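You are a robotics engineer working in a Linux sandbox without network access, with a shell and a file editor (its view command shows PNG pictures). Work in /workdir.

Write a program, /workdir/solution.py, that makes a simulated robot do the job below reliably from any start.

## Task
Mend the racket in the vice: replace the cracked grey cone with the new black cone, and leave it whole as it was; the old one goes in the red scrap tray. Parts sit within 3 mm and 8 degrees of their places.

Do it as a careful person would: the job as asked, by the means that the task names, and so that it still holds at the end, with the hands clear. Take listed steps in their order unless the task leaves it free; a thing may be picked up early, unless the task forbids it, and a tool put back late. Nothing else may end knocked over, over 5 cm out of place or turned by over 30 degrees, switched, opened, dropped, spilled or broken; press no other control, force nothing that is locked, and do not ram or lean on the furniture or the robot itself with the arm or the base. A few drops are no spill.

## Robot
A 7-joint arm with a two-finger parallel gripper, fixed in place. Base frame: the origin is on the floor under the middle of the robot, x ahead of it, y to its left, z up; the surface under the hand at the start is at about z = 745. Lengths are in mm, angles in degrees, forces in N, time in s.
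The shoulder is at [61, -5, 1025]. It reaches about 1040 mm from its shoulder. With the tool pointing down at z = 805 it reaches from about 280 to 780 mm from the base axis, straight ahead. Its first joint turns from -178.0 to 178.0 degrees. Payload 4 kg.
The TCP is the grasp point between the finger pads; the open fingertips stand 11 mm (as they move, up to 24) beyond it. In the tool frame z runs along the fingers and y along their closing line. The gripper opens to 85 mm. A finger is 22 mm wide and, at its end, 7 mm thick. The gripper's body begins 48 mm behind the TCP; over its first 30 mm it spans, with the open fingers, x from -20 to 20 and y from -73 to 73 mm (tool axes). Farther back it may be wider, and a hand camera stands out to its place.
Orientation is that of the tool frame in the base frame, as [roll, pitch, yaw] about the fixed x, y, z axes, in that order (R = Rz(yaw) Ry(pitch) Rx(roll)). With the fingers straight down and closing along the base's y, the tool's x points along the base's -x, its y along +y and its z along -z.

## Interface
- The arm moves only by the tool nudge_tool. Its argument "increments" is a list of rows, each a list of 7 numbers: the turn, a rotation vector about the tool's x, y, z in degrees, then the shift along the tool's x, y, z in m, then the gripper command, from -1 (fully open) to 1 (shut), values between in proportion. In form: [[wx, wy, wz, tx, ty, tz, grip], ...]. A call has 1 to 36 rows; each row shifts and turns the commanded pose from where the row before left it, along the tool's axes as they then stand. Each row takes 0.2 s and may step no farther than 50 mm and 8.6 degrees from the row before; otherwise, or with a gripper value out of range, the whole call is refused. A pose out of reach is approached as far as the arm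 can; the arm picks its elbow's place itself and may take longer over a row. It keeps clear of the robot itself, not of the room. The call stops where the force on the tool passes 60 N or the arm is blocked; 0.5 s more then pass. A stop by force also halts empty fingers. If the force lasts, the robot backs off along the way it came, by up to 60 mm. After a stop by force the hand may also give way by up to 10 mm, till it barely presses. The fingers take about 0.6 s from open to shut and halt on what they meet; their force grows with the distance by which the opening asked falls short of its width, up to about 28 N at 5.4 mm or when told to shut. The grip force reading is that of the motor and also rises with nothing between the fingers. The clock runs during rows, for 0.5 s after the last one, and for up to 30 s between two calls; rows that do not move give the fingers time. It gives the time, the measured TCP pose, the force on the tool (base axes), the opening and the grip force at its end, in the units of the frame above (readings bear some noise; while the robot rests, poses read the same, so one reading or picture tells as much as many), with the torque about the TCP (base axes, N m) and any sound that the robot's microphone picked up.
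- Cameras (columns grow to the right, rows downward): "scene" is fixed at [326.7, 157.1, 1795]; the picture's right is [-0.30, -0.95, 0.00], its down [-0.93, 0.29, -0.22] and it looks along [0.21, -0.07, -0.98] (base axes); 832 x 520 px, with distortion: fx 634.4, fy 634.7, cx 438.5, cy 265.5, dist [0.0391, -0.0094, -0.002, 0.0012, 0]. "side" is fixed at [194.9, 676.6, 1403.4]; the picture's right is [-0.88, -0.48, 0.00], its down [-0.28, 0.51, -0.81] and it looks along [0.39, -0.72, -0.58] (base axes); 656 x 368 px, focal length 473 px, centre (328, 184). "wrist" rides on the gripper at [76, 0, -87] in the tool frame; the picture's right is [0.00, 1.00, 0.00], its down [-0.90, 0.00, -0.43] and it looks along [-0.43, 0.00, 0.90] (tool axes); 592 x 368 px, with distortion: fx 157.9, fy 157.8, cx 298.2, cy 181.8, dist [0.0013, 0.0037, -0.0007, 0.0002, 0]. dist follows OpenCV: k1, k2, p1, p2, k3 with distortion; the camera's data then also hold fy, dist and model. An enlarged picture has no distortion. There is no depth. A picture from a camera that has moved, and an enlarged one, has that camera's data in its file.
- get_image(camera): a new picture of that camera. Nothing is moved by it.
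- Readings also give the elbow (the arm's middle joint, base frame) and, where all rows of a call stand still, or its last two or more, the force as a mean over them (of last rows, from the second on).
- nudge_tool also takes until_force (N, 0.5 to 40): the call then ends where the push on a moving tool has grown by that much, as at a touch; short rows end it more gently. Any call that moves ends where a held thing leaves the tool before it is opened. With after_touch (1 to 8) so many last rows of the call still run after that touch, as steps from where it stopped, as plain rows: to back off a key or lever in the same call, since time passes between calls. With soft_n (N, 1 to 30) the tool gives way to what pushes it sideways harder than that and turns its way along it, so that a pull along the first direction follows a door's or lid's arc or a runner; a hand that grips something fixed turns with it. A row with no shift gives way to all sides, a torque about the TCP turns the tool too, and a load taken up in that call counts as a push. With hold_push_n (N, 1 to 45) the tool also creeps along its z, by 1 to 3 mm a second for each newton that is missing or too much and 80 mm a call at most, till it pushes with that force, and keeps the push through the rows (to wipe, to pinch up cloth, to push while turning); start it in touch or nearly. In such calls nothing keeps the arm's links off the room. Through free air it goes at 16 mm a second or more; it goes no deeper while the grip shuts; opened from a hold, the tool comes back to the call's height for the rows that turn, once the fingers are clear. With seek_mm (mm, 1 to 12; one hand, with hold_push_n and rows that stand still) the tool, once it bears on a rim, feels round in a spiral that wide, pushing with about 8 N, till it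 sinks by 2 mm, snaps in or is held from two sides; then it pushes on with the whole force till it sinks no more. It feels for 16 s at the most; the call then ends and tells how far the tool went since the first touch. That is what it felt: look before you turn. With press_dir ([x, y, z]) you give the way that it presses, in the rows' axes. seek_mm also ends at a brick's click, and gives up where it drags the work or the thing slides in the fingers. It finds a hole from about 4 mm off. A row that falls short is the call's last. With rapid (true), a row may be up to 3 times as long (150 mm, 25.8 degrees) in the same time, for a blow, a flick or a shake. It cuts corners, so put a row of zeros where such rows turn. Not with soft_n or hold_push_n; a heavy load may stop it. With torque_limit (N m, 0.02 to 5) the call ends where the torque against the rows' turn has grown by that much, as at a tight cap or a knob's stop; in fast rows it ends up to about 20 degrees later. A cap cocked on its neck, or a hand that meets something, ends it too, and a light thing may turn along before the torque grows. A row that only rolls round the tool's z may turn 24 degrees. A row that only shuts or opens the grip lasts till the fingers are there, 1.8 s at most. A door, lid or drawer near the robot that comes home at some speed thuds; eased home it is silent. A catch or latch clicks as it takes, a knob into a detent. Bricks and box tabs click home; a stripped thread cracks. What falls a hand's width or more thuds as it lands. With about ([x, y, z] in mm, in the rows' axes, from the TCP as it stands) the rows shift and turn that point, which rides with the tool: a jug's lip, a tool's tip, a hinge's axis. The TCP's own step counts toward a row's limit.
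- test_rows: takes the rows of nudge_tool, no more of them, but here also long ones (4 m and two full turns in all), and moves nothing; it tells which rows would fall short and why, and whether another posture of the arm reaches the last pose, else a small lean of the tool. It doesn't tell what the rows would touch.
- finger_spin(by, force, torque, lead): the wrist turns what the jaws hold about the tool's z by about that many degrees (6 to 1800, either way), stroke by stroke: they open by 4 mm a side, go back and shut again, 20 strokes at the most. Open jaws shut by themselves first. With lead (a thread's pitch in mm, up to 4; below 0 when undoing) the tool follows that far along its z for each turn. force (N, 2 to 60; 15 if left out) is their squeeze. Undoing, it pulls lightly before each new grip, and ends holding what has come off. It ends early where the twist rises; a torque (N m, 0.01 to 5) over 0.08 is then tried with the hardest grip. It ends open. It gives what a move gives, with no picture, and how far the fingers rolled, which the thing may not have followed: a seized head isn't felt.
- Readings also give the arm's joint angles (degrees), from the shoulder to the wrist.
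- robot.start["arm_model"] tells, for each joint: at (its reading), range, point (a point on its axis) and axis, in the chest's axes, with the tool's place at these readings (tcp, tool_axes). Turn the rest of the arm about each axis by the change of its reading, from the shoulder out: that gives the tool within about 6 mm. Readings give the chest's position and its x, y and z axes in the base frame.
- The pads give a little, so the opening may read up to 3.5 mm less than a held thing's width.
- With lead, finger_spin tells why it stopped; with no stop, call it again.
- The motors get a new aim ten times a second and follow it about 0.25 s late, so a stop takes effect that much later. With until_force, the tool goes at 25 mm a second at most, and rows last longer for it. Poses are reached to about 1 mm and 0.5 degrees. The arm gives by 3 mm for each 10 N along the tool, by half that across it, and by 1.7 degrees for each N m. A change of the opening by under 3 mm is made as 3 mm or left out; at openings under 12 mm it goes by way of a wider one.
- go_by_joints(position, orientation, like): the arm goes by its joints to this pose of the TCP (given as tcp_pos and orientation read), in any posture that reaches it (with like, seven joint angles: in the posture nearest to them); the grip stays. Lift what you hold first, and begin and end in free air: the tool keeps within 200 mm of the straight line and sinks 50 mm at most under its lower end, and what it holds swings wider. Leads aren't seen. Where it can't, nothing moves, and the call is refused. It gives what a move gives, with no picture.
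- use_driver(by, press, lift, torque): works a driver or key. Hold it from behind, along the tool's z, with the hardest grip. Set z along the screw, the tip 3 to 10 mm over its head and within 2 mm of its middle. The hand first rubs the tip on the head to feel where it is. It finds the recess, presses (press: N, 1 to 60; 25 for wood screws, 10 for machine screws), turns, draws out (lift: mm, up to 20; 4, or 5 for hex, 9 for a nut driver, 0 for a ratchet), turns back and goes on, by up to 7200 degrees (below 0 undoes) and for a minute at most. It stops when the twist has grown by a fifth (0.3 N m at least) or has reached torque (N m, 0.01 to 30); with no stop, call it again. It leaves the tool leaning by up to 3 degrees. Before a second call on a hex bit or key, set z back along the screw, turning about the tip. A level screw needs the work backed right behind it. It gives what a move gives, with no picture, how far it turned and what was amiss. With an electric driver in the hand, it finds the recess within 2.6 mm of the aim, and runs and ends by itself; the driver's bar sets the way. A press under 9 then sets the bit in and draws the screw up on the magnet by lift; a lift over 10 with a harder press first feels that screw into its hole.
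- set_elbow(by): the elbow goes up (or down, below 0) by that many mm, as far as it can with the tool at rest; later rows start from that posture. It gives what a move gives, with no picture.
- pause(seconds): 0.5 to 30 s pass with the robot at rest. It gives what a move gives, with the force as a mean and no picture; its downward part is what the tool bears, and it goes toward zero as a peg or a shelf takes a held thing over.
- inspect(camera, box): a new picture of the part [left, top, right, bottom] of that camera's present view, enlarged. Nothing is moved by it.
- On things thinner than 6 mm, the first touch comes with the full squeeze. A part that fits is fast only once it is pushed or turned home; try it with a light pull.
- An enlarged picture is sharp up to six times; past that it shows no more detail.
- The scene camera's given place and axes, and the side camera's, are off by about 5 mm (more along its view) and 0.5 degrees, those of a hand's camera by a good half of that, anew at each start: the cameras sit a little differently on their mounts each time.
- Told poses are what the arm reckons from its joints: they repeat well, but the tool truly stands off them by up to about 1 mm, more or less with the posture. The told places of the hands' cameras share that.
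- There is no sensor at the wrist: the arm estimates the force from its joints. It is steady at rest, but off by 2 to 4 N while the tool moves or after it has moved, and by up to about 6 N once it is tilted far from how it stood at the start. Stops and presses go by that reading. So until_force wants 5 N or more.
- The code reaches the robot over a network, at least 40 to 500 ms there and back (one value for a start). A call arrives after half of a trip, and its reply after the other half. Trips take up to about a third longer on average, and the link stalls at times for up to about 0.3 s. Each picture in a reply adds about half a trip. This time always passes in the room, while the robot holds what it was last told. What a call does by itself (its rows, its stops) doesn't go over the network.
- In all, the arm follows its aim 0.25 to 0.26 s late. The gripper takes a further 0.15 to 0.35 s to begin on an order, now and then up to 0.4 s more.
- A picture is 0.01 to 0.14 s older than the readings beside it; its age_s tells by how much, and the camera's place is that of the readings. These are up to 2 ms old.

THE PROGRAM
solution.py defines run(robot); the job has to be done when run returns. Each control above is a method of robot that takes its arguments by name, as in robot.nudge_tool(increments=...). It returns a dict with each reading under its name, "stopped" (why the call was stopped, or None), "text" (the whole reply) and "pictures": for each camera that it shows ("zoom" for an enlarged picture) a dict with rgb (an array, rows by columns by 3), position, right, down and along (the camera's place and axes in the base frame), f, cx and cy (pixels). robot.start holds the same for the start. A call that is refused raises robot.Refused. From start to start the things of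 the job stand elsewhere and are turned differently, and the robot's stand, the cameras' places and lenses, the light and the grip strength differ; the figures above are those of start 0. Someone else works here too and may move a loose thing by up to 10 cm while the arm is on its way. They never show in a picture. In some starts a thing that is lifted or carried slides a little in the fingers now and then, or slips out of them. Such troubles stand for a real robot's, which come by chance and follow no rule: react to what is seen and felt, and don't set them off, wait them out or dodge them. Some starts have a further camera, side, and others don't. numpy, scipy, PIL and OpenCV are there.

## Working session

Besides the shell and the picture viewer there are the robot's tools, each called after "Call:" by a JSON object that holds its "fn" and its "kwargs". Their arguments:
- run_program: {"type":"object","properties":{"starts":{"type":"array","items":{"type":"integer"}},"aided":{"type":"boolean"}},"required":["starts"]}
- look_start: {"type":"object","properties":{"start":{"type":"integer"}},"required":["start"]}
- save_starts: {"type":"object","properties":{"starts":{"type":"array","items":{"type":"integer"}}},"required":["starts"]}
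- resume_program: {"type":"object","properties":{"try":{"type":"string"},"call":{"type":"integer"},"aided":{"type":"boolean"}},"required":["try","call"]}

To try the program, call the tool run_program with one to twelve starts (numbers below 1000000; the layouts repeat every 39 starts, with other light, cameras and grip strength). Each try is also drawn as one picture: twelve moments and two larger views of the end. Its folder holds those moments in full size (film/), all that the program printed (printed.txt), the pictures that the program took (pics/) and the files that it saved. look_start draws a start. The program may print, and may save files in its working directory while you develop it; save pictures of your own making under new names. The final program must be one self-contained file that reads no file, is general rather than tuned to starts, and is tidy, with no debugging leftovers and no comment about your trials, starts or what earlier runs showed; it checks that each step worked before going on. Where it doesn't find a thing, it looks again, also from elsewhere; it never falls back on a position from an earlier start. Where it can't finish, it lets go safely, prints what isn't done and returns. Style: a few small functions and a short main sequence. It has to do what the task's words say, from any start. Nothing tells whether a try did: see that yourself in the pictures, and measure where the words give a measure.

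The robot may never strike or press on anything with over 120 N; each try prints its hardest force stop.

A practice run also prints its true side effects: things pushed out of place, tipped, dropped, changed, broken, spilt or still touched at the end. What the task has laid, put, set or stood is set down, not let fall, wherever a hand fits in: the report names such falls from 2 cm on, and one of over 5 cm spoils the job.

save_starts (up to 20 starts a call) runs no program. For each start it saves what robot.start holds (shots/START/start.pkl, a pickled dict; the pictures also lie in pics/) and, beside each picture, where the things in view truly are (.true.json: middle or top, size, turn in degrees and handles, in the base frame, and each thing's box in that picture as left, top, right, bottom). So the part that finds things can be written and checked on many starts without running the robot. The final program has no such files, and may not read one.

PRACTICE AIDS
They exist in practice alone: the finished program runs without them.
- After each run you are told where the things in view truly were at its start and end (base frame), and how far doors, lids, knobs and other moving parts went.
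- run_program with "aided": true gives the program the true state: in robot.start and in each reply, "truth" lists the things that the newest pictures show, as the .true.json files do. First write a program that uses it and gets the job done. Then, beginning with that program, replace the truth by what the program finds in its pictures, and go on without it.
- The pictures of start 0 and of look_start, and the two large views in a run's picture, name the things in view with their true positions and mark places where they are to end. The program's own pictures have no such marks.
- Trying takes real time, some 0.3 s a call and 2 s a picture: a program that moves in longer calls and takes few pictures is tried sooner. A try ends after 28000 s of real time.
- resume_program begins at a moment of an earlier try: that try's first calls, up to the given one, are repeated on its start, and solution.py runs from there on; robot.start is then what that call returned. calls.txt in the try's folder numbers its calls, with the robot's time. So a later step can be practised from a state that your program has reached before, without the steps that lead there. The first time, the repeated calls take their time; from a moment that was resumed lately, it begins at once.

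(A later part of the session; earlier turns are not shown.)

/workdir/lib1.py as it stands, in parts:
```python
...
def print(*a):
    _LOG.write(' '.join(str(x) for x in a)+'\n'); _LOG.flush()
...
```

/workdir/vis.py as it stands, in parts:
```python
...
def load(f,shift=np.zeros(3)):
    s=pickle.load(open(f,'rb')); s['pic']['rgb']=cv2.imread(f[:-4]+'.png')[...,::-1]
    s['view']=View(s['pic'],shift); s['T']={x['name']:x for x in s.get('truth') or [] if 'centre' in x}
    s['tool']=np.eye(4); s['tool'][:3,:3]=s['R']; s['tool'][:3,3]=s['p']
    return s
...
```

```bash
cd /workdir && cat vis.py && cat ba2.py && cat mont.py && ls runs runs/008_start118 2>/dev/null | head -120
```

```text
import numpy as np, cv2, pickle, glob
from scipy.optimize import differential_evolution
from scipy.spatial.transform import Rotation
np.set_printoptions(precision=2,suppress=True,linewidth=200)
UP=np.array([0,0,1.])
def pose(at=(0,0,0),order='Z',*angles):
    m=np.eye(4); m[:3,3]=at
    if angles: m[:3,:3]=Rotation.from_euler(order,angles if len(order)>1 else angles[0],degrees=True).as_matrix()
    return m
def apply(m,pts): return pts@np.swapaxes(m[...,:3,:3],-1,-2)+m[...,None,:3,3]
class View:
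    def __init__(s,pic,shift=np.zeros(3)):
        s.rgb=pic['rgb'].astype(np.float32); s.f=pic['f']; s.c=np.array([pic['cx'],pic['cy']])
        s.axes=np.array([pic['right'],pic['down'],pic['along']]); s.eye=pic['position']+shift@s.axes
        img=s.img=cv2.GaussianBlur(s.rgb,(0,0),1.0)
        field=((cv2.Sobel(img,-1,1,0)+1j*cv2.Sobel(img,-1,0,1))**2).sum(axis=2)
        power=np.abs(field)+1e-6
        field*=(power/cv2.dilate(power,np.ones((5,5))))**2/(power+12*np.median(power))
        s.sharp=np.dstack([field.real,field.imag]).astype(np.float32)
    def edges(s,blur): return cv2.GaussianBlur(s.sharp,(0,0),blur)*np.hypot(1,1.15*blur)
    def project(s,pts):
        c=(pts-s.eye)@s.axes.T
        return s.c+s.f*c[...,:2]/np.maximum(c[...,2:],1)
    def floor(s,px,z):
        rays=np.c_[(px-s.c)/s.f,np.ones(len(px))]@s.axes
        return s.eye+rays*(z-s.eye[2])/np.minimum(rays[:,2:],-1e-3)
def outline(segs,gap=2.0):
    rows=[]
    for a,b,n1,n2 in segs:
        a,b=np.array(a,float),np.array(b,float); L=np.linalg.norm(b-a); n=max(1,round(L/gap))
        rows+=[[a+(b-a)*(k+.5)/n,(b-a)/L,n1,n2] for k in range(n)]
    return np.array(rows,float).transpose(1,0,2)
def octagon(profile,bores=(),gap=2.0):
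    """profile: (s, width across flats) from front (x=0) to rear."""
    def corner(i,k):
        a=(k+.5)*np.pi/4; r=profile[i][1]/2/np.cos(np.pi/8); return [profile[i][0],r*np.cos(a),r*np.sin(a)]
    def facet(i,k):
        if i<0: return [-1,0,0]
        if i>=len(profile)-1: return [1,0,0]
        ds=profile[i+1][0]-profile[i][0]; dr=(profile[i+1][1]-profile[i][1])/2; a=k*np.pi/4
        return np.array([-dr,ds*np.cos(a),ds*np.sin(a)])/np.hypot(ds,dr)
    segs=[]
    for k in range(8):
        for i in range(len(profile)):
            segs.append((corner(i,k-1),corner(i,k),facet(i-1,k),facet(i,k)))
            if i+1<len(profile) and profile[i+1][0]-profile[i][0]>3: segs.append((corner(i,k),corner(i+1,k),facet(i,k),facet(i,k+1)))
    for s,d in bores:
        ring=[[s,d/2*np.cos(a),d/2*np.sin(a)] for a in np.linspace(0,2*np.pi,17)]; n=[1 if s else -1,0,0]
        segs+=[(a,b,n,n) for a,b in zip(ring,ring[1:])]
    return outline(segs,gap)
def visible(view,model,poses):
    eye=np.einsum('bij,bi->bj',poses[:,:3,:3],view.eye-poses[:,:3,3])[:,None]-model[0]
    return np.maximum((eye*model[2]).sum(-1),(eye*model[3]).sum(-1))>0
def match(view,field,model,poses):
    px=view.project(apply(poses,model[0])); t=view.project(apply(poses,model[0]+model[1]*.5))-px
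    t/=np.linalg.norm(t,axis=-1,keepdims=True)+1e-9
    e=cv2.remap(field,px.astype(np.float32),None,cv2.INTER_LINEAR)
    hit=e[...,0]*(t[...,1]**2-t[...,0]**2)-e[...,1]*2*t[...,0]*t[...,1]
    seen=visible(view,model,poses)
    return (hit*seen).sum(1)/(seen.sum(1)+1)
def fit(views,model,start,span,blurs=(3,1),pop=12):
    """span: +- along and about the axes of start (mm, deg)."""
    span=np.array(span,float); free=span>0
    def poses(x):
        d=np.zeros((x.shape[1],6)); d[:,free]=x.T
        m=np.tile(np.eye(4),(len(d),1,1)); m[:,:3,3]=d[:,:3]; m[:,:3,:3]=Rotation.from_rotvec(d[:,3:],degrees=True).as_matrix()
        return start@m
    fields=[sum(v.edges(b) for b in blurs)/len(blurs) for v in views]
    r=differential_evolution(lambda x:-sum(match(v,f,model,poses(x)) for v,f in zip(views,fields)),list(zip(-span[free],span[free])),popsize=pop,maxiter=60,tol=1e-3,seed=0,polish=False,vectorized=True,updating='deferred',strategy='randtobest1bin',recombination=.9,init='sobol')
    best=poses(r.x[:,None])
    return best[0],float(np.mean([match(v,v.edges(1),model,best) for v in views]))
def load(f,shift=np.zeros(3)):
    s=pickle.load(open(f,'rb')); s['pic']['rgb']=cv2.imread(f[:-4]+'.png')[...,::-1]
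    s['view']=View(s['pic'],shift); s['T']={x['name']:x for x in s.get('truth') or [] if 'centre' in x}
    s['tool']=np.eye(4); s['tool'][:3,:3]=s['R']; s['tool'][:3,3]=s['p']
    return s
def draw(view,model,m,k=2,pad=25,gain=True):
    px=view.project(apply(m,model[0]))[visible(view,model,m[None])[0]]
    im=view.rgb[...,::-1]
    if gain: im=255*(im/255)**.6
    im=cv2.resize(im.astype(np.uint8),None,fx=k,fy=k,interpolation=cv2.INTER_CUBIC)
    q=((px+.5)*k-.5)
    for p in q: cv2.circle(im,tuple(int(round(x)) for x in p),1,(0,255,0),-1)
    lo=np.maximum(q.min(0)-pad*k,0).astype(int); hi=(q.max(0)+pad*k).astype(int)
    return im[lo[1]:hi[1],lo[0]:hi[0]].copy()
NAMES=dict(cap='white butt cap',ring='balance ring',handle='orange racket handle',collar='blue collar',old='cracked grey cone',new='new black cone')
LEN=dict(cap=22,ring=10,handle=130,collar=14,old=45,new=45)
def pads(opening,tip=11.,thick=7.,half=11.):
    segs=[]; n=[0,0,-1]
    for s in (-1,1):
        a,b=s*opening/2,s*(opening/2+thick)
        segs+=[([half,a,tip],[half,b,tip]),([half,a,tip],[-half,a,tip]),([-half,a,tip],[-half,a,tip-35]),([half,b,tip],[half,b,tip-12])]
    return outline([(p,q,n,n) for p,q in segs],1.0)
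from ba import *
out=pickle.load(open('ba.pkl','rb'))
def fm(p):
    tip,half,a0,b0,base=p; rows=[]; n=[0,0,-1]
    for s in (-1,1):
        a,b=s*a0,s*b0
        for u,v,c in [([half,a+s*1.5,tip],[half,b-s*.7,tip],8),([half-2,a,tip],[-half+3,a,tip],10),([-half,a,tip-3],[-half,a,base+1],16),([half,b,tip-1],[half,b,tip-7],6),([-half,a+s*.3,base],[-half,a+s*2,base],3)]:
            u,v=np.array(u),np.array(v)
            rows+=[[u+(v-u)*k,(v-u)/np.linalg.norm(v-u),n,n] for k in np.linspace(0,1,c)]
    return np.array(rows,float).transpose(1,0,2)
p=np.array([9.5,11,42.6,50,-28.]); S=[]
for d in sorted(glob.glob('runs/008*')):
    s=load(glob.glob(d+'/*fingers.pkl')[0])
    off=np.mean([out[d,n,t] for n in ['cap','ring','collar','handle','new'] for t in ['before']],0)
    m,sc=fit([s['view']],fm(p),s['tool']@pose(off),[3,3,3,0,0,1]); S.append([s['view'],m,s['tool']@pose(off),d,s['tool']])
for it in range(6):
    C=[corr(s[0],fm(p),s[1],4 if it<3 else 2) for s in S]
    def res(x):
        M=fm(x[:5]); r=[]
        for k,(s,(q,nn,ok)) in enumerate(zip(S,C)):
            m=s[1]@delta(x[5+6*k:][:6]); e=np.linalg.inv(s[2])@m
            r+=[((s[0].project(apply(m,M[0]))-q)*nn).sum(1)*ok, e[:3,3]*.3, Rotation.from_matrix(e[:3,:3]).as_rotvec(degrees=True)*.6]
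        return np.concatenate(r)
    r=least_squares(res,np.r_[p,np.zeros(6*len(S))],loss='cauchy',f_scale=.5,max_nfev=15); p=r.x[:5]
    for k,s in enumerate(S): s[1]=s[1]@delta(r.x[5+6*k:][:6])
    print(p,np.median(np.abs(r.fun[r.fun!=0])))
for s in S:
    e=np.linalg.inv(s[2])@s[1]; 
    m,sc=fit([s[0]],fm(p),s[4],[10,10,12,0,0,1.2]); e2=np.linalg.inv(s[2])@m
    print(s[3],e[:3,3],Rotation.from_matrix(e[:3,:3]).as_rotvec(degrees=True),'  DE',e2[:3,3],Rotation.from_matrix(e2[:3,:3]).as_rotvec(degrees=True),round(sc,2))
cv2.imwrite('v/a.png',draw(S[0][0],fm(p),S[0][1],3,15))
import sys,cv2,numpy as np
def mont(files,cols,out,w=None):
    ims=[cv2.imread(f) if isinstance(f,str) else f for f in files]
    if w: ims=[cv2.resize(i,(w,int(i.shape[0]*w/i.shape[1])),interpolation=cv2.INTER_AREA if w<i.shape[1] else cv2.INTER_CUBIC) for i in ims]
    H=max(i.shape[0] for i in ims);W=max(i.shape[1] for i in ims)
    rows=(len(ims)+cols-1)//cols
    M=np.zeros((rows*H,cols*W,3),np.uint8)
    for k,i in enumerate(ims):
        M[k//cols*H:k//cols*H+i.shape[0],k%cols*W:k%cols*W+i.shape[1]]=i
    cv2.imwrite(out,M)
if __name__=='__main__':
    mont(sys.argv[4:],int(sys.argv[2]),sys.argv[1],int(sys.argv[3]) or None)
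runs:
002_start1
004_start0
005_start0
006_start0
007_start12
007_start16
007_start2
007_start22
007_start28
007_start7
008_start118
008_start159
008_start199
008_start244
008_start287
008_start329
008_start370
008_start411
008_start453
008_start495
008_start537
008_start577

runs/008_start118:
01_surveyA.pkl
01_surveyA.png
02_sceneA.pkl
02_sceneA.png
03_surveyB.pkl
03_surveyB.png
04_fingers.pkl
04_fingers.png
05_racket.pkl
05_racket.png
06_above_cap.pkl
06_above_cap.png
07_off_cap.pkl
07_off_cap.png
08_low_cap.pkl
08_low_cap.png
09_laid_cap.pkl
09_laid_cap.png
10_off_ring.pkl
10_off_ring.png
11_low_ring.pkl
11_low_ring.png
12_laid_ring.pkl
12_laid_ring.png
13_off_handle.pkl
13_off_handle.png
14_low_handle.pkl
14_low_handle.png
15_laid_handle.pkl
15_laid_handle.png
16_off_collar.pkl
16_off_collar.png
17_low_collar.pkl
17_low_collar.png
18_laid_collar.pkl
18_laid_collar.png
19_above_old.pkl
19_above_old.png
20_off_old.pkl
20_off_old.png
21_low_old.pkl
21_low_old.png
22_laid_old.pkl
22_laid_old.png
23_pick_new.pkl
23_pick_new.png
24_before_new.pkl
24_before_new.png
25_pick_collar.pkl
25_pick_collar.png
26_before_collar.pkl
26_before_collar.png
27_pick_handle.pkl
27_pick_handle.png
28_before_handle.pkl
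28_before_handle.png
29_pick_ring.pkl
29_pick_ring.png
30_before_ring.pkl
30_before_ring.png
31_pick_cap.pkl
31_pick_cap.png
32_before_cap.pkl
32_before_cap.png
calls.txt
film
film.png
hand_scene.pkl
hand_scene.png
hand_side.pkl
hand_side.png
log.txt
pics
printed.txt
solution.py
```

View /workdir/runs/008_start118/film.png

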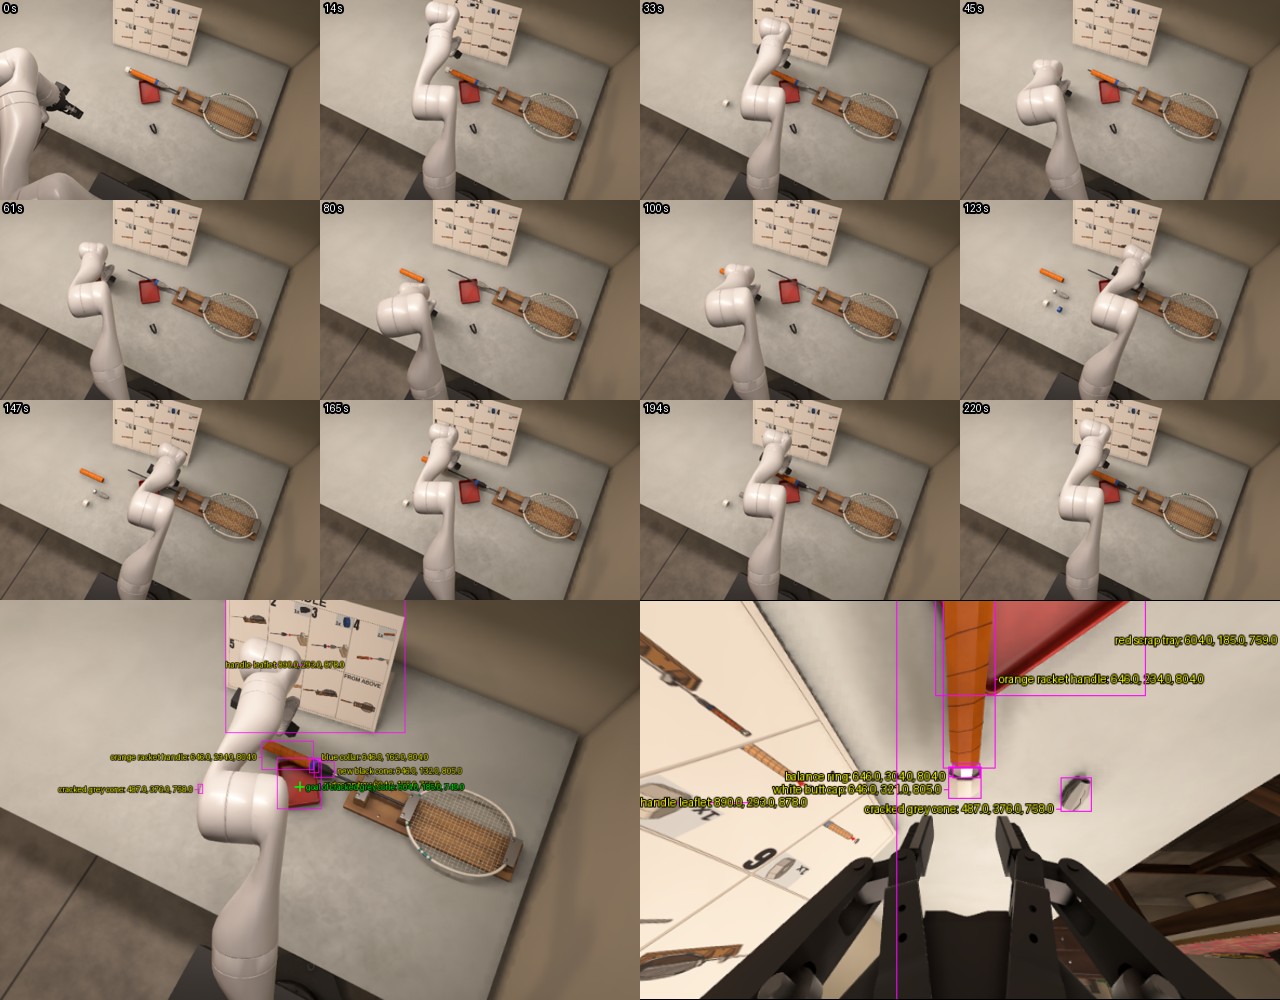

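```bash
cd /workdir && python3 mont.py v/m.png 3 592 runs/008_start{118,159,199,244,287,329,370,411,453,495,537,577}/01_surveyA.png; cat runs/008_start118/log.txt | cut -c1-200 | head -70; cat runs/008_start118/printed.txt | tail -30
```

```text
joints     t=8 p=[ 480.    80.3 1060. ] e=[0.  0.3 0. ] [ 0.1  0.2 -0.1] F=[0.7, 0.4, -0.9] op=85.2 gf=0.0  
[-0.8, 17.5, -15.7, 83.8, 4.6, 79.6, -15.2]
move       t=11 p=[480.3 249.4 960.4] e=[ 0.3 -0.6  0.4] [-0.2  0.1 -0. ] F=[-0.2, -0.4, -0.1] op=85.2 gf=0.1  
move       t=14 p=[645.6 344.4 935.3] e=[-0.4  0.4  0.8] [0.1 0.3 0.3] F=[0.5, -1.2, -0.1] op=85.2 gf=0.0  
== off cap
move       t=15 p=[645.7 319.3 879.7] e=[-0.3  0.2  0.7] [0.3 0.1 0.2] F=[-0.7, 0.1, 1.1] op=48.5 gf=0.1  
move       t=17 p=[646.3 319.1 819.2] e=[ 0.3 -0.   0.2] [-0.3 -0.1 -0.2] F=[-1.0, 0.0, 0.9] op=48.0 gf=0.1  
grip0      t=18 p=[646.  319.1 819. ] e=[-0.1 -0.  -0.1] [-0.2 -0.1  0.1] F=[-1.7, -0.9, 1.5] op=30.0 gf=29.9  
move       t=21 p=[646.6 328.9 819.2] e=[ 0.6 -0.2  0.2] [-0.2 -0.1 -0.2] F=[-1.2, -0.4, 1.2] op=30.0 gf=30.0  ['heard: pop']
move       t=23 p=[646.1 343.1 819.6] e=[ 0.1 -0.   0.6] [-0.1 -0.  -0.1] F=[0.4, -0.7, -0.6] op=30.0 gf=29.9  
   rel cap [-0.1  0.1  0.9] 39.0 90
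move       t=24 p=[645.9 343.5 838.8] e=[-0.1  0.4 -0.4] [-0.2  0.1 -0.2] F=[-1.2, -0.4, 0.1] op=30.0 gf=29.7  
move       t=26 p=[415.8 432.4 839.7] e=[-0.2 -0.7  0.6] [-0.  -0.1 -0.2] F=[0.4, -1.0, 0.7] op=30.0 gf=29.7  
move       t=27 p=[416.2 433.7 783.4] e=[0.2 0.6 0.9] [ 0.1 -0.   0. ] F=[-1.6, -0.5, -1.1] op=30.0 gf=29.6  
   rel cap [-0.2 -0.5  0.1] 41.0 90
move       t=28 p=[415.9 433.7 773.9] e=[-0.1  0.6  0.4] [-0.1 -0.   0. ] F=[0.4, -1.4, 1.5] op=30.0 gf=29.6  
grip48     t=30 p=[415.8 433.7 773.1] e=[-0.2  0.4 -0.5] [-0. -0.  0.] F=[-0.2, -1.3, 0.6] op=48.5 gf=0.0  
move       t=31 p=[415.3 433.3 843.7] e=[-0.7  0.   0.1] [-0. -0.  0.] F=[-0.2, -0.9, -0.7] op=48.5 gf=0.1  
   laid [-0.  0.  0.] 90
== off ring
move       t=33 p=[645.9 309.4 878.4] e=[-0.1 -0.7 -0.6] [ 0.2  0.3 -0.1] F=[-0.2, -0.3, 0.9] op=48.5 gf=0.1  
move       t=35 p=[646.3 310.  818.6] e=[ 0.3 -0.1 -0.4] [ 0.2  0.2 -0.1] F=[-0.9, -0.4, 0.3] op=48.5 gf=0.0  
grip0      t=36 p=[646.2 310.  818.1] e=[ 0.1 -0.1 -0.8] [0.1 0.1 0.3] F=[-1.1, -0.7, 0.5] op=24.0 gf=29.6  
move       t=38 p=[646.  344.1 818.2] e=[ 0.  -0.  -0.8] [0.1 0.1 0.3] F=[-0.2, -1.5, -0.3] op=24.0 gf=29.9  
   rel ring [ 0.1 -1.   1.3] -1.0 90
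move       t=39 p=[646.2 344.4 838.6] e=[ 0.2  0.3 -0.2] [-0.   0.1  0.2] F=[0.0, 0.5, 0.2] op=24.0 gf=29.6  
move       t=41 p=[486.4 434.3 838.1] e=[ 0.4  0.2 -0.6] [-0.  -0.2  0.1] F=[0.9, -0.9, -0.4] op=24.0 gf=29.8  
move       t=42 p=[486.6 435.1 779. ] e=[ 0.6  1.  -0.5] [-0.  -0.3 -0.1] F=[-0.2, -0.5, -0.5] op=24.0 gf=29.7  
   rel ring [-0.6 -1.   0.5] -7.0 90
move       t=44 p=[486.4 434.1 770.8] e=[ 0.4 -0.   0.3] [-0.1 -0.1 -0. ] F=[0.2, 0.2, 2.5] op=24.0 gf=30.0  
grip48     t=45 p=[486.5 434.3 769.9] e=[ 0.4  0.2 -0.7] [-0.1 -0.1 -0. ] F=[-0.5, 0.3, 0.4] op=48.0 gf=0.1  
move       t=46 p=[486.1 433.7 840.4] e=[-0.  -0.4 -0.2] [-0.1 -0.1  0.1] F=[-1.1, 0.1, 0.5] op=48.0 gf=0.0  
   laid [ 1. -1.  0.] 90
== off handle
move       t=49 p=[646.5 197.9 877.3] e=[ 0.5  0.3 -1.7] [0.2 0.  0.2] F=[-0.2, 0.2, -0.6] op=48.0 gf=0.1  
move       t=50 p=[646.5 197.6 818. ] e=[ 0.5 -0.  -1. ] [ 0.1 -0.1  0.2] F=[-1.4, 0.1, 1.2] op=48.0 gf=0.0  
grip0      t=52 p=[646.3 197.6 818. ] e=[ 0.1 -0.  -0.7] [ 0.1 -0.1  0.1] F=[-1.5, -0.1, 0.8] op=24.8 gf=30.2  
move       t=56 p=[646.5 363.  818.3] e=[ 0.5  0.9 -0.7] [-0.  -0.1  0. ] F=[0.2, -2.1, 1.0] op=24.8 gf=29.5  
   rel handle [-0.5  0.1  1.2] -7.0 90
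move       t=57 p=[646.2 363.  838.9] e=[0.1 0.6 0.1] [-0.  -0.   0.1] F=[-0.1, -0.3, 0.0] op=24.8 gf=30.0  
move       t=59 p=[556.1 452.6 838.7] e=[ 0.1  0.5 -0.1] [-0. -0. -0.] F=[-1.3, -0.1, 0.8] op=24.8 gf=29.7  
move       t=60 p=[556.7 452.8 780.2] e=[0.7 0.7 0.2] [ 0.1 -0.  -0. ] F=[-0.9, -0.1, 0.9] op=24.8 gf=29.9  
   rel handle [-0.7 -0.7  1.3] -5.0 90
move       t=61 p=[556.1 452.6 770.9] e=[ 0.1  0.5 -0.1] [0.1 0.1 0. ] F=[-1.8, 0.3, 0.6] op=24.8 gf=29.8  
grip48     t=62 p=[556.1 452.6 771. ] e=[0.1 0.3 0. ] [ 0. -0. -0.] F=[-1.7, 0.4, 0.7] op=48.0 gf=0.1  
move       t=64 p=[556.1 452.3 841.5] e=[0.1 0.  0.5] [ 0. -0. -0.] F=[0.1, 0.8, 0.0] op=48.0 gf=0.0  
   laid [-0.   0.  -0.5] 90
== off collar
move       t=66 p=[645.2 165.4 879.1] e=[-0.8 -0.2  0.1] [0.2 0.  0.2] F=[-0.3, 0.8, 0.1] op=48.0 gf=0.0  
move       t=68 p=[645.8 165.3 819.3] e=[-0.2 -0.3  0.3] [ 0.1 -0.  -0.4] F=[-0.7, -0.5, 1.4] op=48.0 gf=0.1  
grip0      t=70 p=[645.8 165.2 819.6] e=[-0.1 -0.3  0.5] [-0.   0.  -0.2] F=[-0.6, -0.3, 1.4] op=26.8 gf=29.2  
move       t=74 p=[646.3 344.4 818.4] e=[ 0.3  0.3 -0.6] [-0.   0.  -0.2] F=[-1.7, 1.4, 0.2] op=26.8 gf=28.8  
   rel collar [-0.3 -1.3  1.1] 125.0 90
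move       t=75 p=[645.5 344.2 838.2] e=[-0.6 -0.  -0.6] [-0.   0.  -0.1] F=[0.3, -1.0, -1.2] op=26.8 gf=29.6  
move       t=78 p=[417.5 363.9 839.1] e=[ 1.5 -0.2  0.5] [ 0.1 -0.2 -0.1] F=[-0.2, 0.3, 0.0] op=26.8 gf=28.9  
move       t=78 p=[416.5 363.6 781.2] e=[ 0.5 -0.5  0.2] [ 0.1  0.1 -0.1] F=[-0.1, -0.2, -0.7] op=26.8 gf=29.0  
   rel collar [-0.5 -1.5  1.3] 116.0 90
move       t=80 p=[416.  364.3 771.5] e=[ 0.   0.2 -0.5] [-0.1  0.1  0. ] F=[-0.3, -0.9, 1.1] op=26.8 gf=29.2  
grip48     t=81 p=[416.  364.2 771.6] e=[ 0.   0.  -0.2] [-0. -0. -0.] F=[-0.3, -1.0, 1.3] op=48.0 gf=0.0  
move       t=83 p=[415.8 364.1 841.7] e=[-0.2 -0.1 -0.1] [-0. -0. -0.] F=[-0.1, -0.2, -0.7] op=48.0 gf=0.1  
   laid [-0.  -1.  -0.5] 90
== off old
move       t=85 p=[646.8 141.8 879.1] e=[0.8 1.2 0.1] [0.1 0.1 0.2] F=[-0.6, -0.4, -0.6] op=48.0 gf=0.1  
move       t=87 p=[646.9 140.6 817.9] e=[ 0.9 -0.  -1.1] [-0.   0.   0.2] F=[-1.4, -0.4, 0.7] op=48.0 gf=0.1  
grip0      t=89 p=[646.3 141.1 819.1] e=[0.  0.5 0.4] [0.  0.  0.1] F=[-1.8, -0.5, 0.4] op=24.8 gf=30.1  
move       t=94 p=[646.5 364.4 818.1] e=[ 0.5  0.3 -0.9] [0.  0.  0.1] F=[-0.4, -1.4, 0.4] op=24.8 gf=29.0  
   rel old [-0.5 -0.8  0.4] -1.0 90
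move       t=95 p=[646.2 364.7 838. ] e=[ 0.1  0.5 -0.7] [0.  0.  0.1] F=[0.3, 0.8, -0.7] op=24.8 gf=30.1  
move       t=97 p=[485.6 384.2 838.9] e=[-0.4  0.1  0.4] [ 0.  -0.1 -0.1] F=[-1.1, -0.5, 0.9] op=24.8 gf=30.1  
move       t=98 p=[486.7 384.3 780.5] e=[0.7 0.2 0.5] [ 0.1  0.  -0. ] F=[-1.7, 0.2, 0.0] op=24.8 gf=29.7  
```

View /workdir/v/m.png

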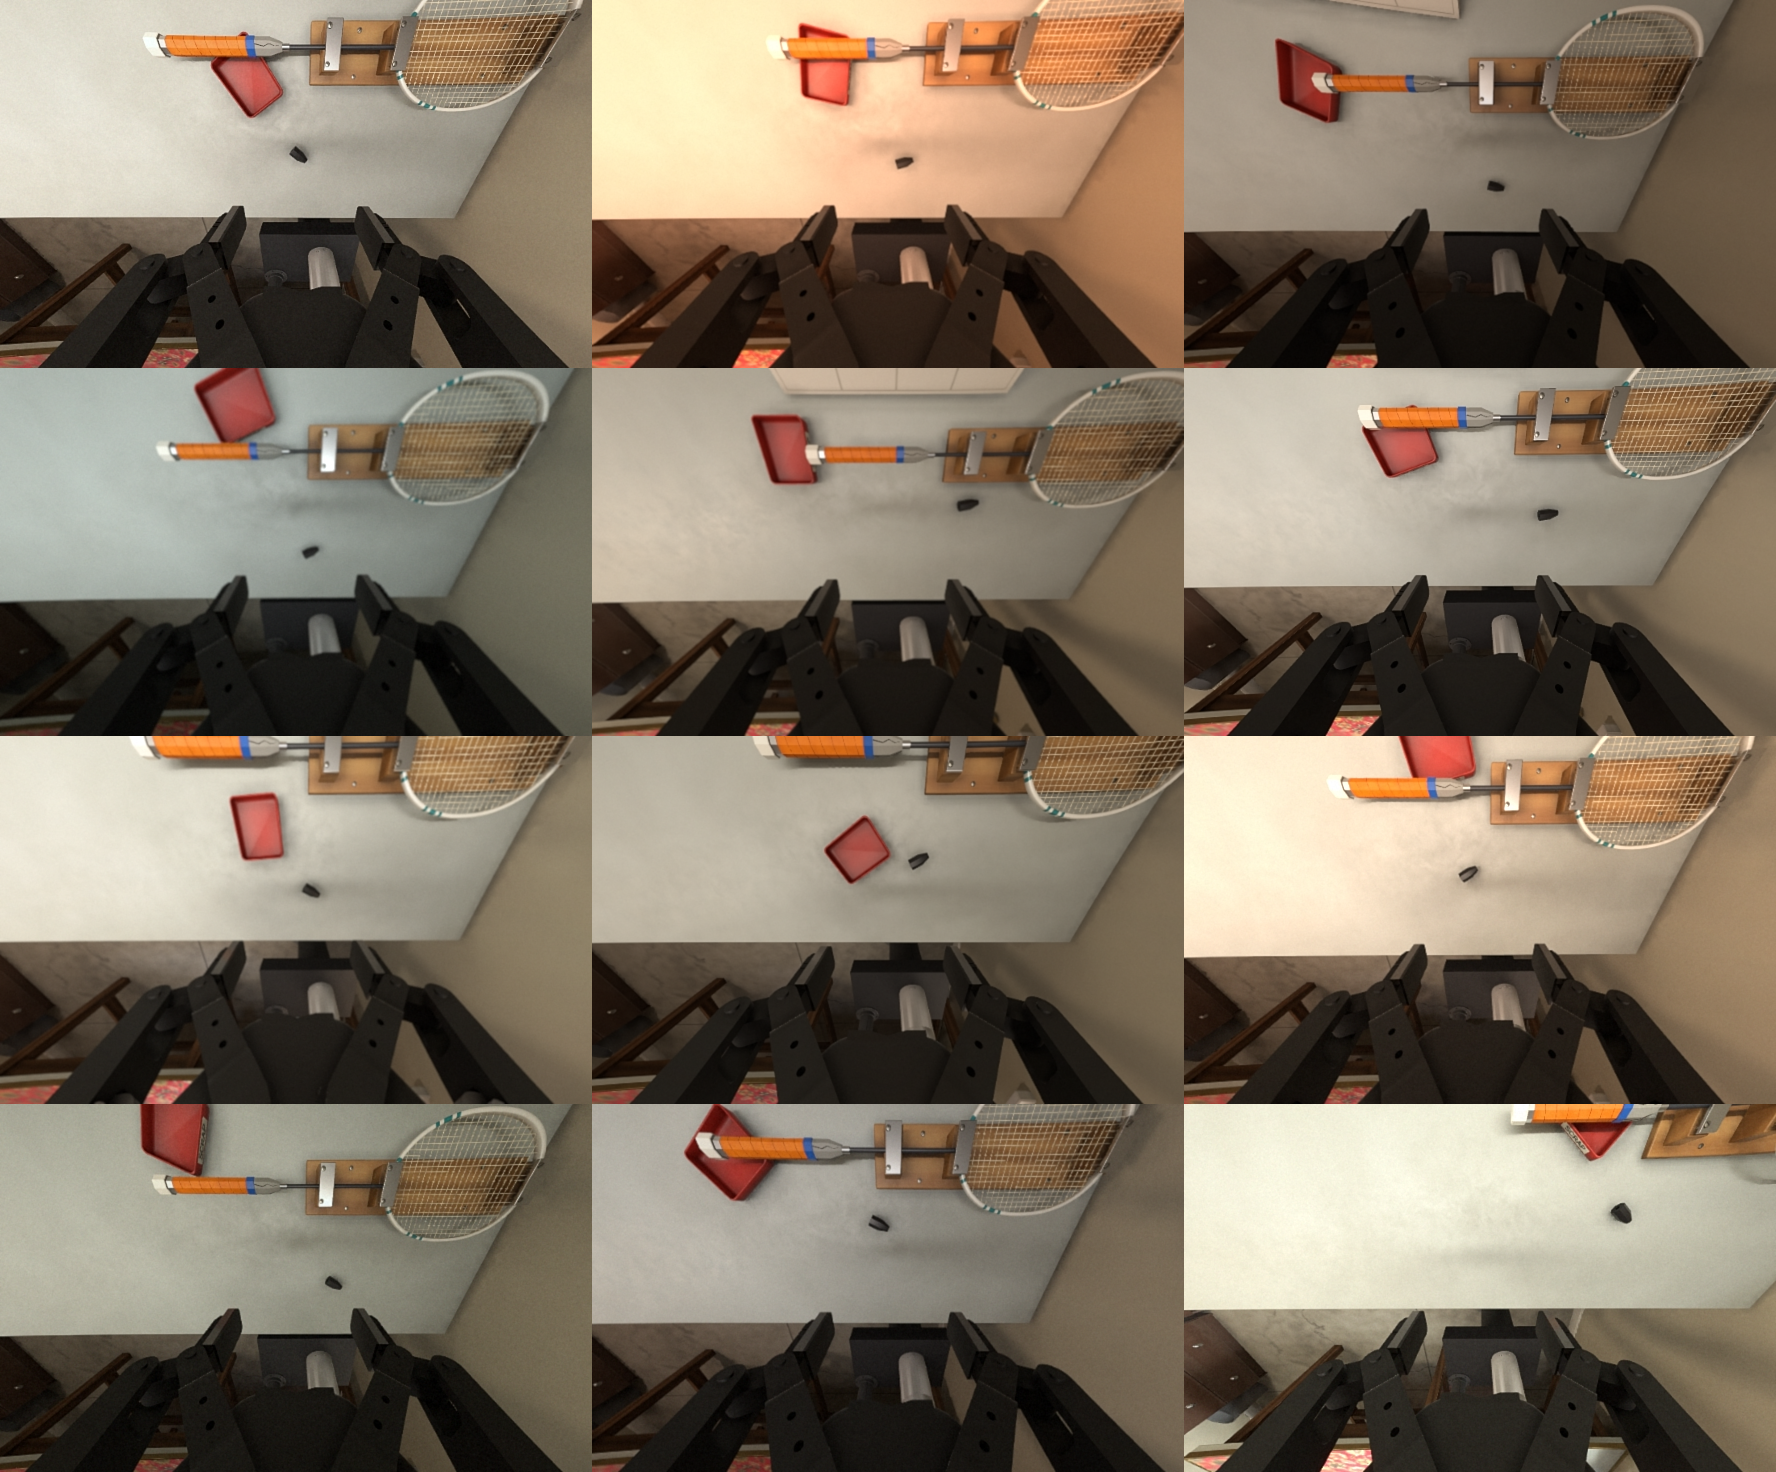

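```bash
cd /workdir && head -5 runs/008_start577/log.txt | cut -c1-300; cat > t4.py <<'E'
import pickle,json,glob,numpy as np
np.set_printoptions(precision=1,suppress=True,linewidth=200)
for k in range(39):
    s=pickle.load(open(f'shots/{k}/start.pkl','rb'))
    T={}
    for f in glob.glob(f'shots/{k}/**/*.true.json',recursive=True):
        j=json.load(open(f))
        for x in (j if isinstance(j,list) else j.get('things',[])): T[x['name']]=x
    if k==0: print(s.keys(), s['arm_model'], T.keys(), T.get('red scrap tray'), T.get('handle leaflet'))
    g=lambda n:np.array(T[n]['centre']) if n in T else None
    tr=T.get('red scrap tray',{}); lf=T.get('handle leaflet',{})
    print(k,s['chest position'],s['tcp_pos'],s['orientation'],'old',g('cracked grey cone'),'tray',g('red scrap tray'),tr.get('yaw'),'leaf',g('handle leaflet'),lf.get('yaw'))
E
python3 t4.py | cut -c1-1500
```

```text
joints     t=8 p=[ 480.3   80.7 1060.3] e=[0.3 0.7 0.3] [-0.2 -0.1 -0. ] F=[-0.9, -1.2, 1.6] op=85.2 gf=0.0  
[0.1, 17.3, -14.8, 83.9, 4.7, 79.4, -15.2]
move       t=12 p=[480.1 250.4 960.6] e=[0.1 0.4 0.6] [-0.1  0.2 -0.3] F=[0.9, -0.2, -0.2] op=85.2 gf=0.1  
412 is not a number from 0 to 368
605 is not a number from 0 to 520
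dict_keys(['stopped', 'text', 'clock', 'tcp_pos', 'orientation', 'wrist_force', 'ft_torque', 'opening', 'gripper_force', 'joint angles', 'elbow', 'chest position', 'chest axes', 'pictures', 'arm_model']) {'at': [7.03, 13.02, 25.06, 89.38, -5.57, 78.84, -161.44], 'range': [[-175.0, 175.0], [-126.0, 126.0], [-175.0, 175.0], [2.0, 145.0], [-175.0, 175.0], [-117.0, 117.0], [-175.0, 175.0]], 'point': [[60.0, 0.0, -128.4], [60.7, -5.3, 0.0], [108.5, -5.9, 205.0], [157.4, 6.0, 409.3], [353.2, -53.0, 368.4], [451.8, -85.9, 347.9], [451.8, -85.8, 180.4]], 'axis': [[0.0, 0.0, 1.0], [-0.1223, 0.9925, 0.0], [-0.2236, -0.0276, -0.9743], [0.2988, 0.9495, -0.0954], [-0.9301, 0.3122, 0.1935], [0.3181, 0.9481, -0.0003], [0.0001, 0.0003, 1.0]], 'slides': [False, False, False, False, False, False, False], 'tcp': [451.8, -85.8, 38.4], 'tool_axes': [[-1.0, -0.0003, 0.0001], [-0.0003, 1.0, -0.0003], [-0.0001, -0.0003, -1.0]]} dict_keys(['new black cone', 'blue collar', 'orange racket handle', 'balance ring', 'white butt cap', 'cracked grey cone', 'red scrap tray']) {'name': 'red scrap tray', 'centre': [499.0, 171.0, 759.0], 'size': [120.0, 95.0, 28.0], 'yaw': 34.0, 'tilt': 0, 'foot_top_z': [745.0, 773.0], 'box': [358, 264, 447, 351]} None
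0 [-0.2, 0.2, 1024.8] [452.0, -85.8, 1063.2] [180.0, 0.0, 180.0] old [646. 133. 804.] tray [499. 171. 759.] 34.0 leaf None NoneTraceback (most recent call last):
  File "/workdir/t4.py", line 12, in <module>
    print(k,s['chest position'],s['tcp_pos'],s['orientation'],'old',g('cracked grey cone'),'tray',g('red scrap tray'),tr.get('yaw'),'leaf',g('handle leaflet'),lf.get('yaw'))
                                                                                                  ~^^^^^^^^^^^^^^^^^^
  File "/workdir/t4.py", line 10, in <lambda>
    g=lambda n:np.array(T[n]['centre']) if n in T else None
                        ~~~~^^^^^^^^^^
KeyError: 'centre'
```

```bash
cd /workdir && sed -i "s/for x in (j if isinstance(j,list) else j.get('things',\[\])): T\[x\['name'\]\]=x/for x in (j if isinstance(j,list) else j.get('things',[])):\n            if 'centre' in x: T[x['name']]=x/; s/if k==0: print.*/pass/" t4.py && python3 t4.py | cut -c1-220; python3 - <<'E'
import pickle
for k in (118,577,537):
    s=pickle.load(open(f'/workdir/runs/008_start{k}/01_surveyA.pkl','rb')); print(s['pic'], [(x['name'],x.get('centre')) for x in s['truth']])
E
```

```text
0 [-0.2, 0.2, 1024.8] [452.0, -85.8, 1063.2] [180.0, 0.0, 180.0] old [646. 133. 804.] tray [499. 171. 759.] 34.0 leaf None None
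1 [-0.0, -0.1, 1024.8] [241.4, 288.4, 1107.7] [179.9, 0.0, -179.9] old [646. 133. 804.] tray None None leaf None None
2 [0.2, 0.2, 1025.0] [515.1, -53.0, 1060.2] [-180.0, 0.0, -179.9] old [646. 133. 804.] tray [518. 142. 759.] 153.0 leaf [847. 112. 878.] -91.0
3 [-0.1, -0.3, 1024.9] [510.2, -186.7, 1043.9] [-180.0, 0.0, -180.0] old [646.  83. 804.] tray None None leaf None None
4 [0.1, -0.0, 1025.0] [438.6, -70.2, 1057.1] [-179.9, -0.1, 180.0] old [596. 183. 804.] tray None None leaf None None
5 [-0.0, -0.0, 1024.6] [459.8, -15.9, 1067.3] [-180.0, 0.1, -180.0] old [596.  33. 804.] tray [592. 263. 759.] -156.0 leaf None None
6 [0.0, 0.2, 1024.6] [437.4, 142.6, 1044.9] [180.0, 0.0, -180.0] old [596.  33. 804.] tray [628. 268. 759.] -7.0 leaf None None
7 [-0.0, 0.1, 1024.7] [495.9, -61.7, 1014.2] [-179.9, 0.0, -179.9] old [646. 133. 804.] tray [549. 151. 759.] 68.0 leaf None None
8 [0.1, -0.1, 1024.9] [271.2, 356.1, 1034.8] [-180.0, 0.0, 180.0] old [696.  33. 804.] tray [600. 240. 759.] 66.0 leaf None None
9 [0.1, -0.0, 1024.8] [450.6, 206.8, 1033.4] [180.0, 0.0, -180.0] old [646.  83. 804.] tray [621. 202. 759.] -154.0 leaf None None
10 [-0.2, 0.1, 1024.8] [498.5, -217.0, 1031.1] [-180.0, 0.1, -179.9] old [596. 133. 804.] tray None None leaf None None
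11 [0.1, -0.0, 1024.9] [459.9, -16.2, 1077.9] [180.0, 0.1, 180.0] old [696. -17. 804.] tray [678. 133. 759.] 68.0 leaf None None
12 [0.1, 0.0, 1024.8] [423.4, -108.4, 1113.1] [-180.0, -0.1, -180.0] old [596.  33. 804.] tray [412.  31. 759.] -3.0 leaf None None
13 [-0.0, 0.0, 1024.9] [449.1, 96.5, 1056.9] [180.0, 0.0, -179.9] old [596.  33. 804.] tray [624. 176. 759.] -156.0 leaf None None
14 [0.1, -0.1, 1024.7] [439.1, -319.5, 1067.0] [180.0, 0.0, -180.0] old [596.  33. 804.] tray None None leaf None None
15 [0.1, -0.1, 1024.8] [537.0, -84.1, 1035.4] [-180.0, 0.0, -179.9] old [696. -17. 804.] tray [535.  10. 759.] -169.0 leaf None None
16 [-0.0, -0.1, 1024.7] [459.7, -24.1, 1054.6] [180.0, 0.1, 180.0] old [646.  33. 804.] tray [523. 161. 759.] -76.0 leaf [805. 149. 878.] -86.0
17 [0.0, -0.2, 1024.7] [463.1, -136.8, 1051.2] [180.0, 0.1, 180.0] old [646.  83. 804.] tray None None leaf None None
18 [0.2, 0.1, 1024.6] [342.0, 333.3, 1031.2] [179.9, 0.0, 180.0] old [646.  83. 804.] tray [568. 268. 759.] -126.0 leaf None None
19 [0.0, 0.1, 1024.8] [399.8, -227.5, 1105.6] [-180.0, 0.0, 180.0] old [696. 133. 804.] tray None None leaf None None
20 [-0.1, -0.0, 1024.9] [463.3, -284.1, 1029.5] [-180.0, 0.0, -179.9] old [596.  33. 804.] tray None None leaf None None
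21 [-0.1, 0.1, 1024.9] [457.0, -65.6, 1027.2] [180.0, 0.0, -180.0] old [696.  83. 804.] tray [539. 151. 759.] -56.0 leaf None None
22 [-0.0, -0.0, 1024.8] [478.6, -74.0, 1054.8] [-180.0, 0.1, -179.9] old [596.  83. 804.] tray [472.  91. 759.] -151.0 leaf None None
23 [0.2, 0.1, 1024.9] [438.3, -237.2, 1057.3] [-179.9, 0.1, 180.0] old [596. -17. 804.] tray None None leaf None None
24 [-0.1, -0.1, 1024.8] [278.4, 365.8, 1025.2] [180.0, -0.2, 179.8] old [646. 133. 804.] tray None None leaf None None
25 [0.2, 0.0, 1024.8] [429.8, 164.6, 1085.9] [-180.0, 0.1, -179.9] old [646. -17. 804.] tray [664. 220. 759.] 11.0 leaf None None
26 [-0.1, 0.2, 1024.8] [460.0, -10.2, 1042.4] [180.0, 0.0, 179.9] old [596. 133. 804.] tray [495. 227. 759.] -27.0 leaf [763. 218. 878.] -82.0
27 [-0.1, 0.1, 1024.8] [456.0, 62.7, 1094.0] [180.0, 0.1, -179.9] old [596. 133. 804.] tray None None leaf None None
28 [-0.1, 0.1, 1024.7] [458.0, -43.4, 1072.8] [-180.0, 0.1, -180.0] old [596. -17. 804.] tray [487.  44. 759.] -162.0 leaf [794. -41. 878.] -94.0
29 [-0.1, 0.1, 1024.9] [457.1, -57.2, 1110.1] [-179.9, 0.2, -179.7] old [596. -17. 804.] tray [674.  30. 759.] 62.0 leaf None None
30 [0.3, 0.0, 1024.7] [337.5, 253.6, 1076.7] [-180.0, 0.0, -179.9] old [646. 183. 804.] tray None None leaf None None
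31 [0.0, -0.0, 1024.7] [419.4, 188.6, 1085.6] [-180.0, 0.0, -180.0] old [ 696. -167.  804.] tray None None leaf None None
32 [0.0, 0.0, 1024.7] [450.9, -89.4, 1109.5] [-180.0, 0.0, -179.9] old [596.  33. 804.] tray [628.  65. 759.] 111.0 leaf None None
33 [-0.0, 0.2, 1025.0] [450.3, 92.9, 1032.0] [-179.9, 0.1, -179.9] old [696. -17. 804.] tray [719. 210. 759.] -175.0 leaf None None
34 [0.0, 0.0, 1024.8] [458.2, 41.3, 1087.3] [179.9, 0.1, 179.9] old [596.  33. 804.] tray [442.  49. 759.] -143.0 leaf [802.  38. 878.] -94.0
35 [-0.1, 0.0, 1024.9] [449.0, -102.5, 1084.6] [-180.0, 0.1, 180.0] old [596. 133. 804.] tray None None leaf None None
36 [-0.3, 0.1, 1024.7] [515.6, 170.1, 1089.8] [179.9, -0.1, -180.0] old [596. -17. 804.] tray [431. -29. 759.] 38.0 leaf [835. 176. 878.] -93.0
37 [0.2, 0.0, 1024.9] [383.6, 254.3, 1120.3] [180.0, 0.2, -179.9] old [696.  83. 804.] tray None None leaf None None
38 [-0.1, -0.0, 1024.7] [416.7, -67.1, 1084.3] [-179.9, 0.0, -179.9] old [646.  83. 804.] tray None None leaf None None
{'position': array([ 557.4,   80.4, 1145.3]), 'right': array([-0.0027, -1.    , -0.0014]), 'down': array([-0.9003,  0.0018,  0.4353]), 'along': array([-0.4353,  0.0025, -0.9003]), 'f': 157.9, 'cx': 298.2, 'cy': 181.8, 'fy': 157.8, 'dist': array([ 0.0013,  0.0037, -0.0007,  0.0002,  0.    ]), 'model': 'radial', 'age_s': 0.072} [('new black cone', [443.0, 80.0, 758.0]), ('blue collar', [646.0, 162.0, 804.0]), ('orange racket handle', [646.0, 234.0, 804.0]), ('balance ring', [646.0, 304.0, 804.0]), ('white butt cap', [646.0, 321.0, 805.0]), ('cracked grey cone', [646.0, 133.0, 804.0]), ('red scrap tray', None), ('red scrap tray', [604.0, 185.0, 759.0])]
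{'position': array([ 557.1,   81.4, 1145.8]), 'right': array([-2.0e-04, -1.0e+00,  3.4e-03]), 'down': array([-0.9033,  0.0015,  0.4291]), 'along': array([-0.4291, -0.003 , -0.9033]), 'f': 157.9, 'cx': 298.2, 'cy': 181.8, 'fy': 157.8, 'dist': array([ 0.0013,  0.0037, -0.0007,  0.0002,  0.    ]), 'model': 'radial', 'age_s': 0.044} [('new black cone', [546.0, -237.0, 758.0]), ('blue collar', [696.0, -138.0, 804.0]), ('orange racket handle', [696.0, -65.0, 804.0]), ('balance ring', [696.0, 5.0, 804.0]), ('white butt cap', [696.0, 21.0, 805.0]), ('cracked grey cone', [696.0, -167.0, 804.0]), ('red scrap tray', None), ('red scrap tray', [714.0, -124.0, 759.0])]
{'position': array([ 557.4,   80.5, 1145.5]), 'right': array([ 0.0046, -1.    ,  0.0021]), 'down': array([-0.9019, -0.0033,  0.4318]), 'along': array([-0.4317, -0.0038, -0.9019]), 'f': 157.9, 'cx': 298.2, 'cy': 181.8, 'fy': 157.8, 'dist': array([ 0.0013,  0.0037, -0.0007,  0.0002,  0.    ]), 'model': 'radial', 'age_s': 0.027} [('new black cone', [526.0, 103.0, 758.0]), ('blue collar', [646.0, 212.0, 804.0]), ('orange racket handle', [646.0, 284.0, 804.0]), ('balance ring', [646.0, 354.0, 804.0]), ('white butt cap', [646.0, 371.0, 805.0]), ('cracked grey cone', [646.0, 183.0, 804.0]), ('red scrap tray', None)]
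```

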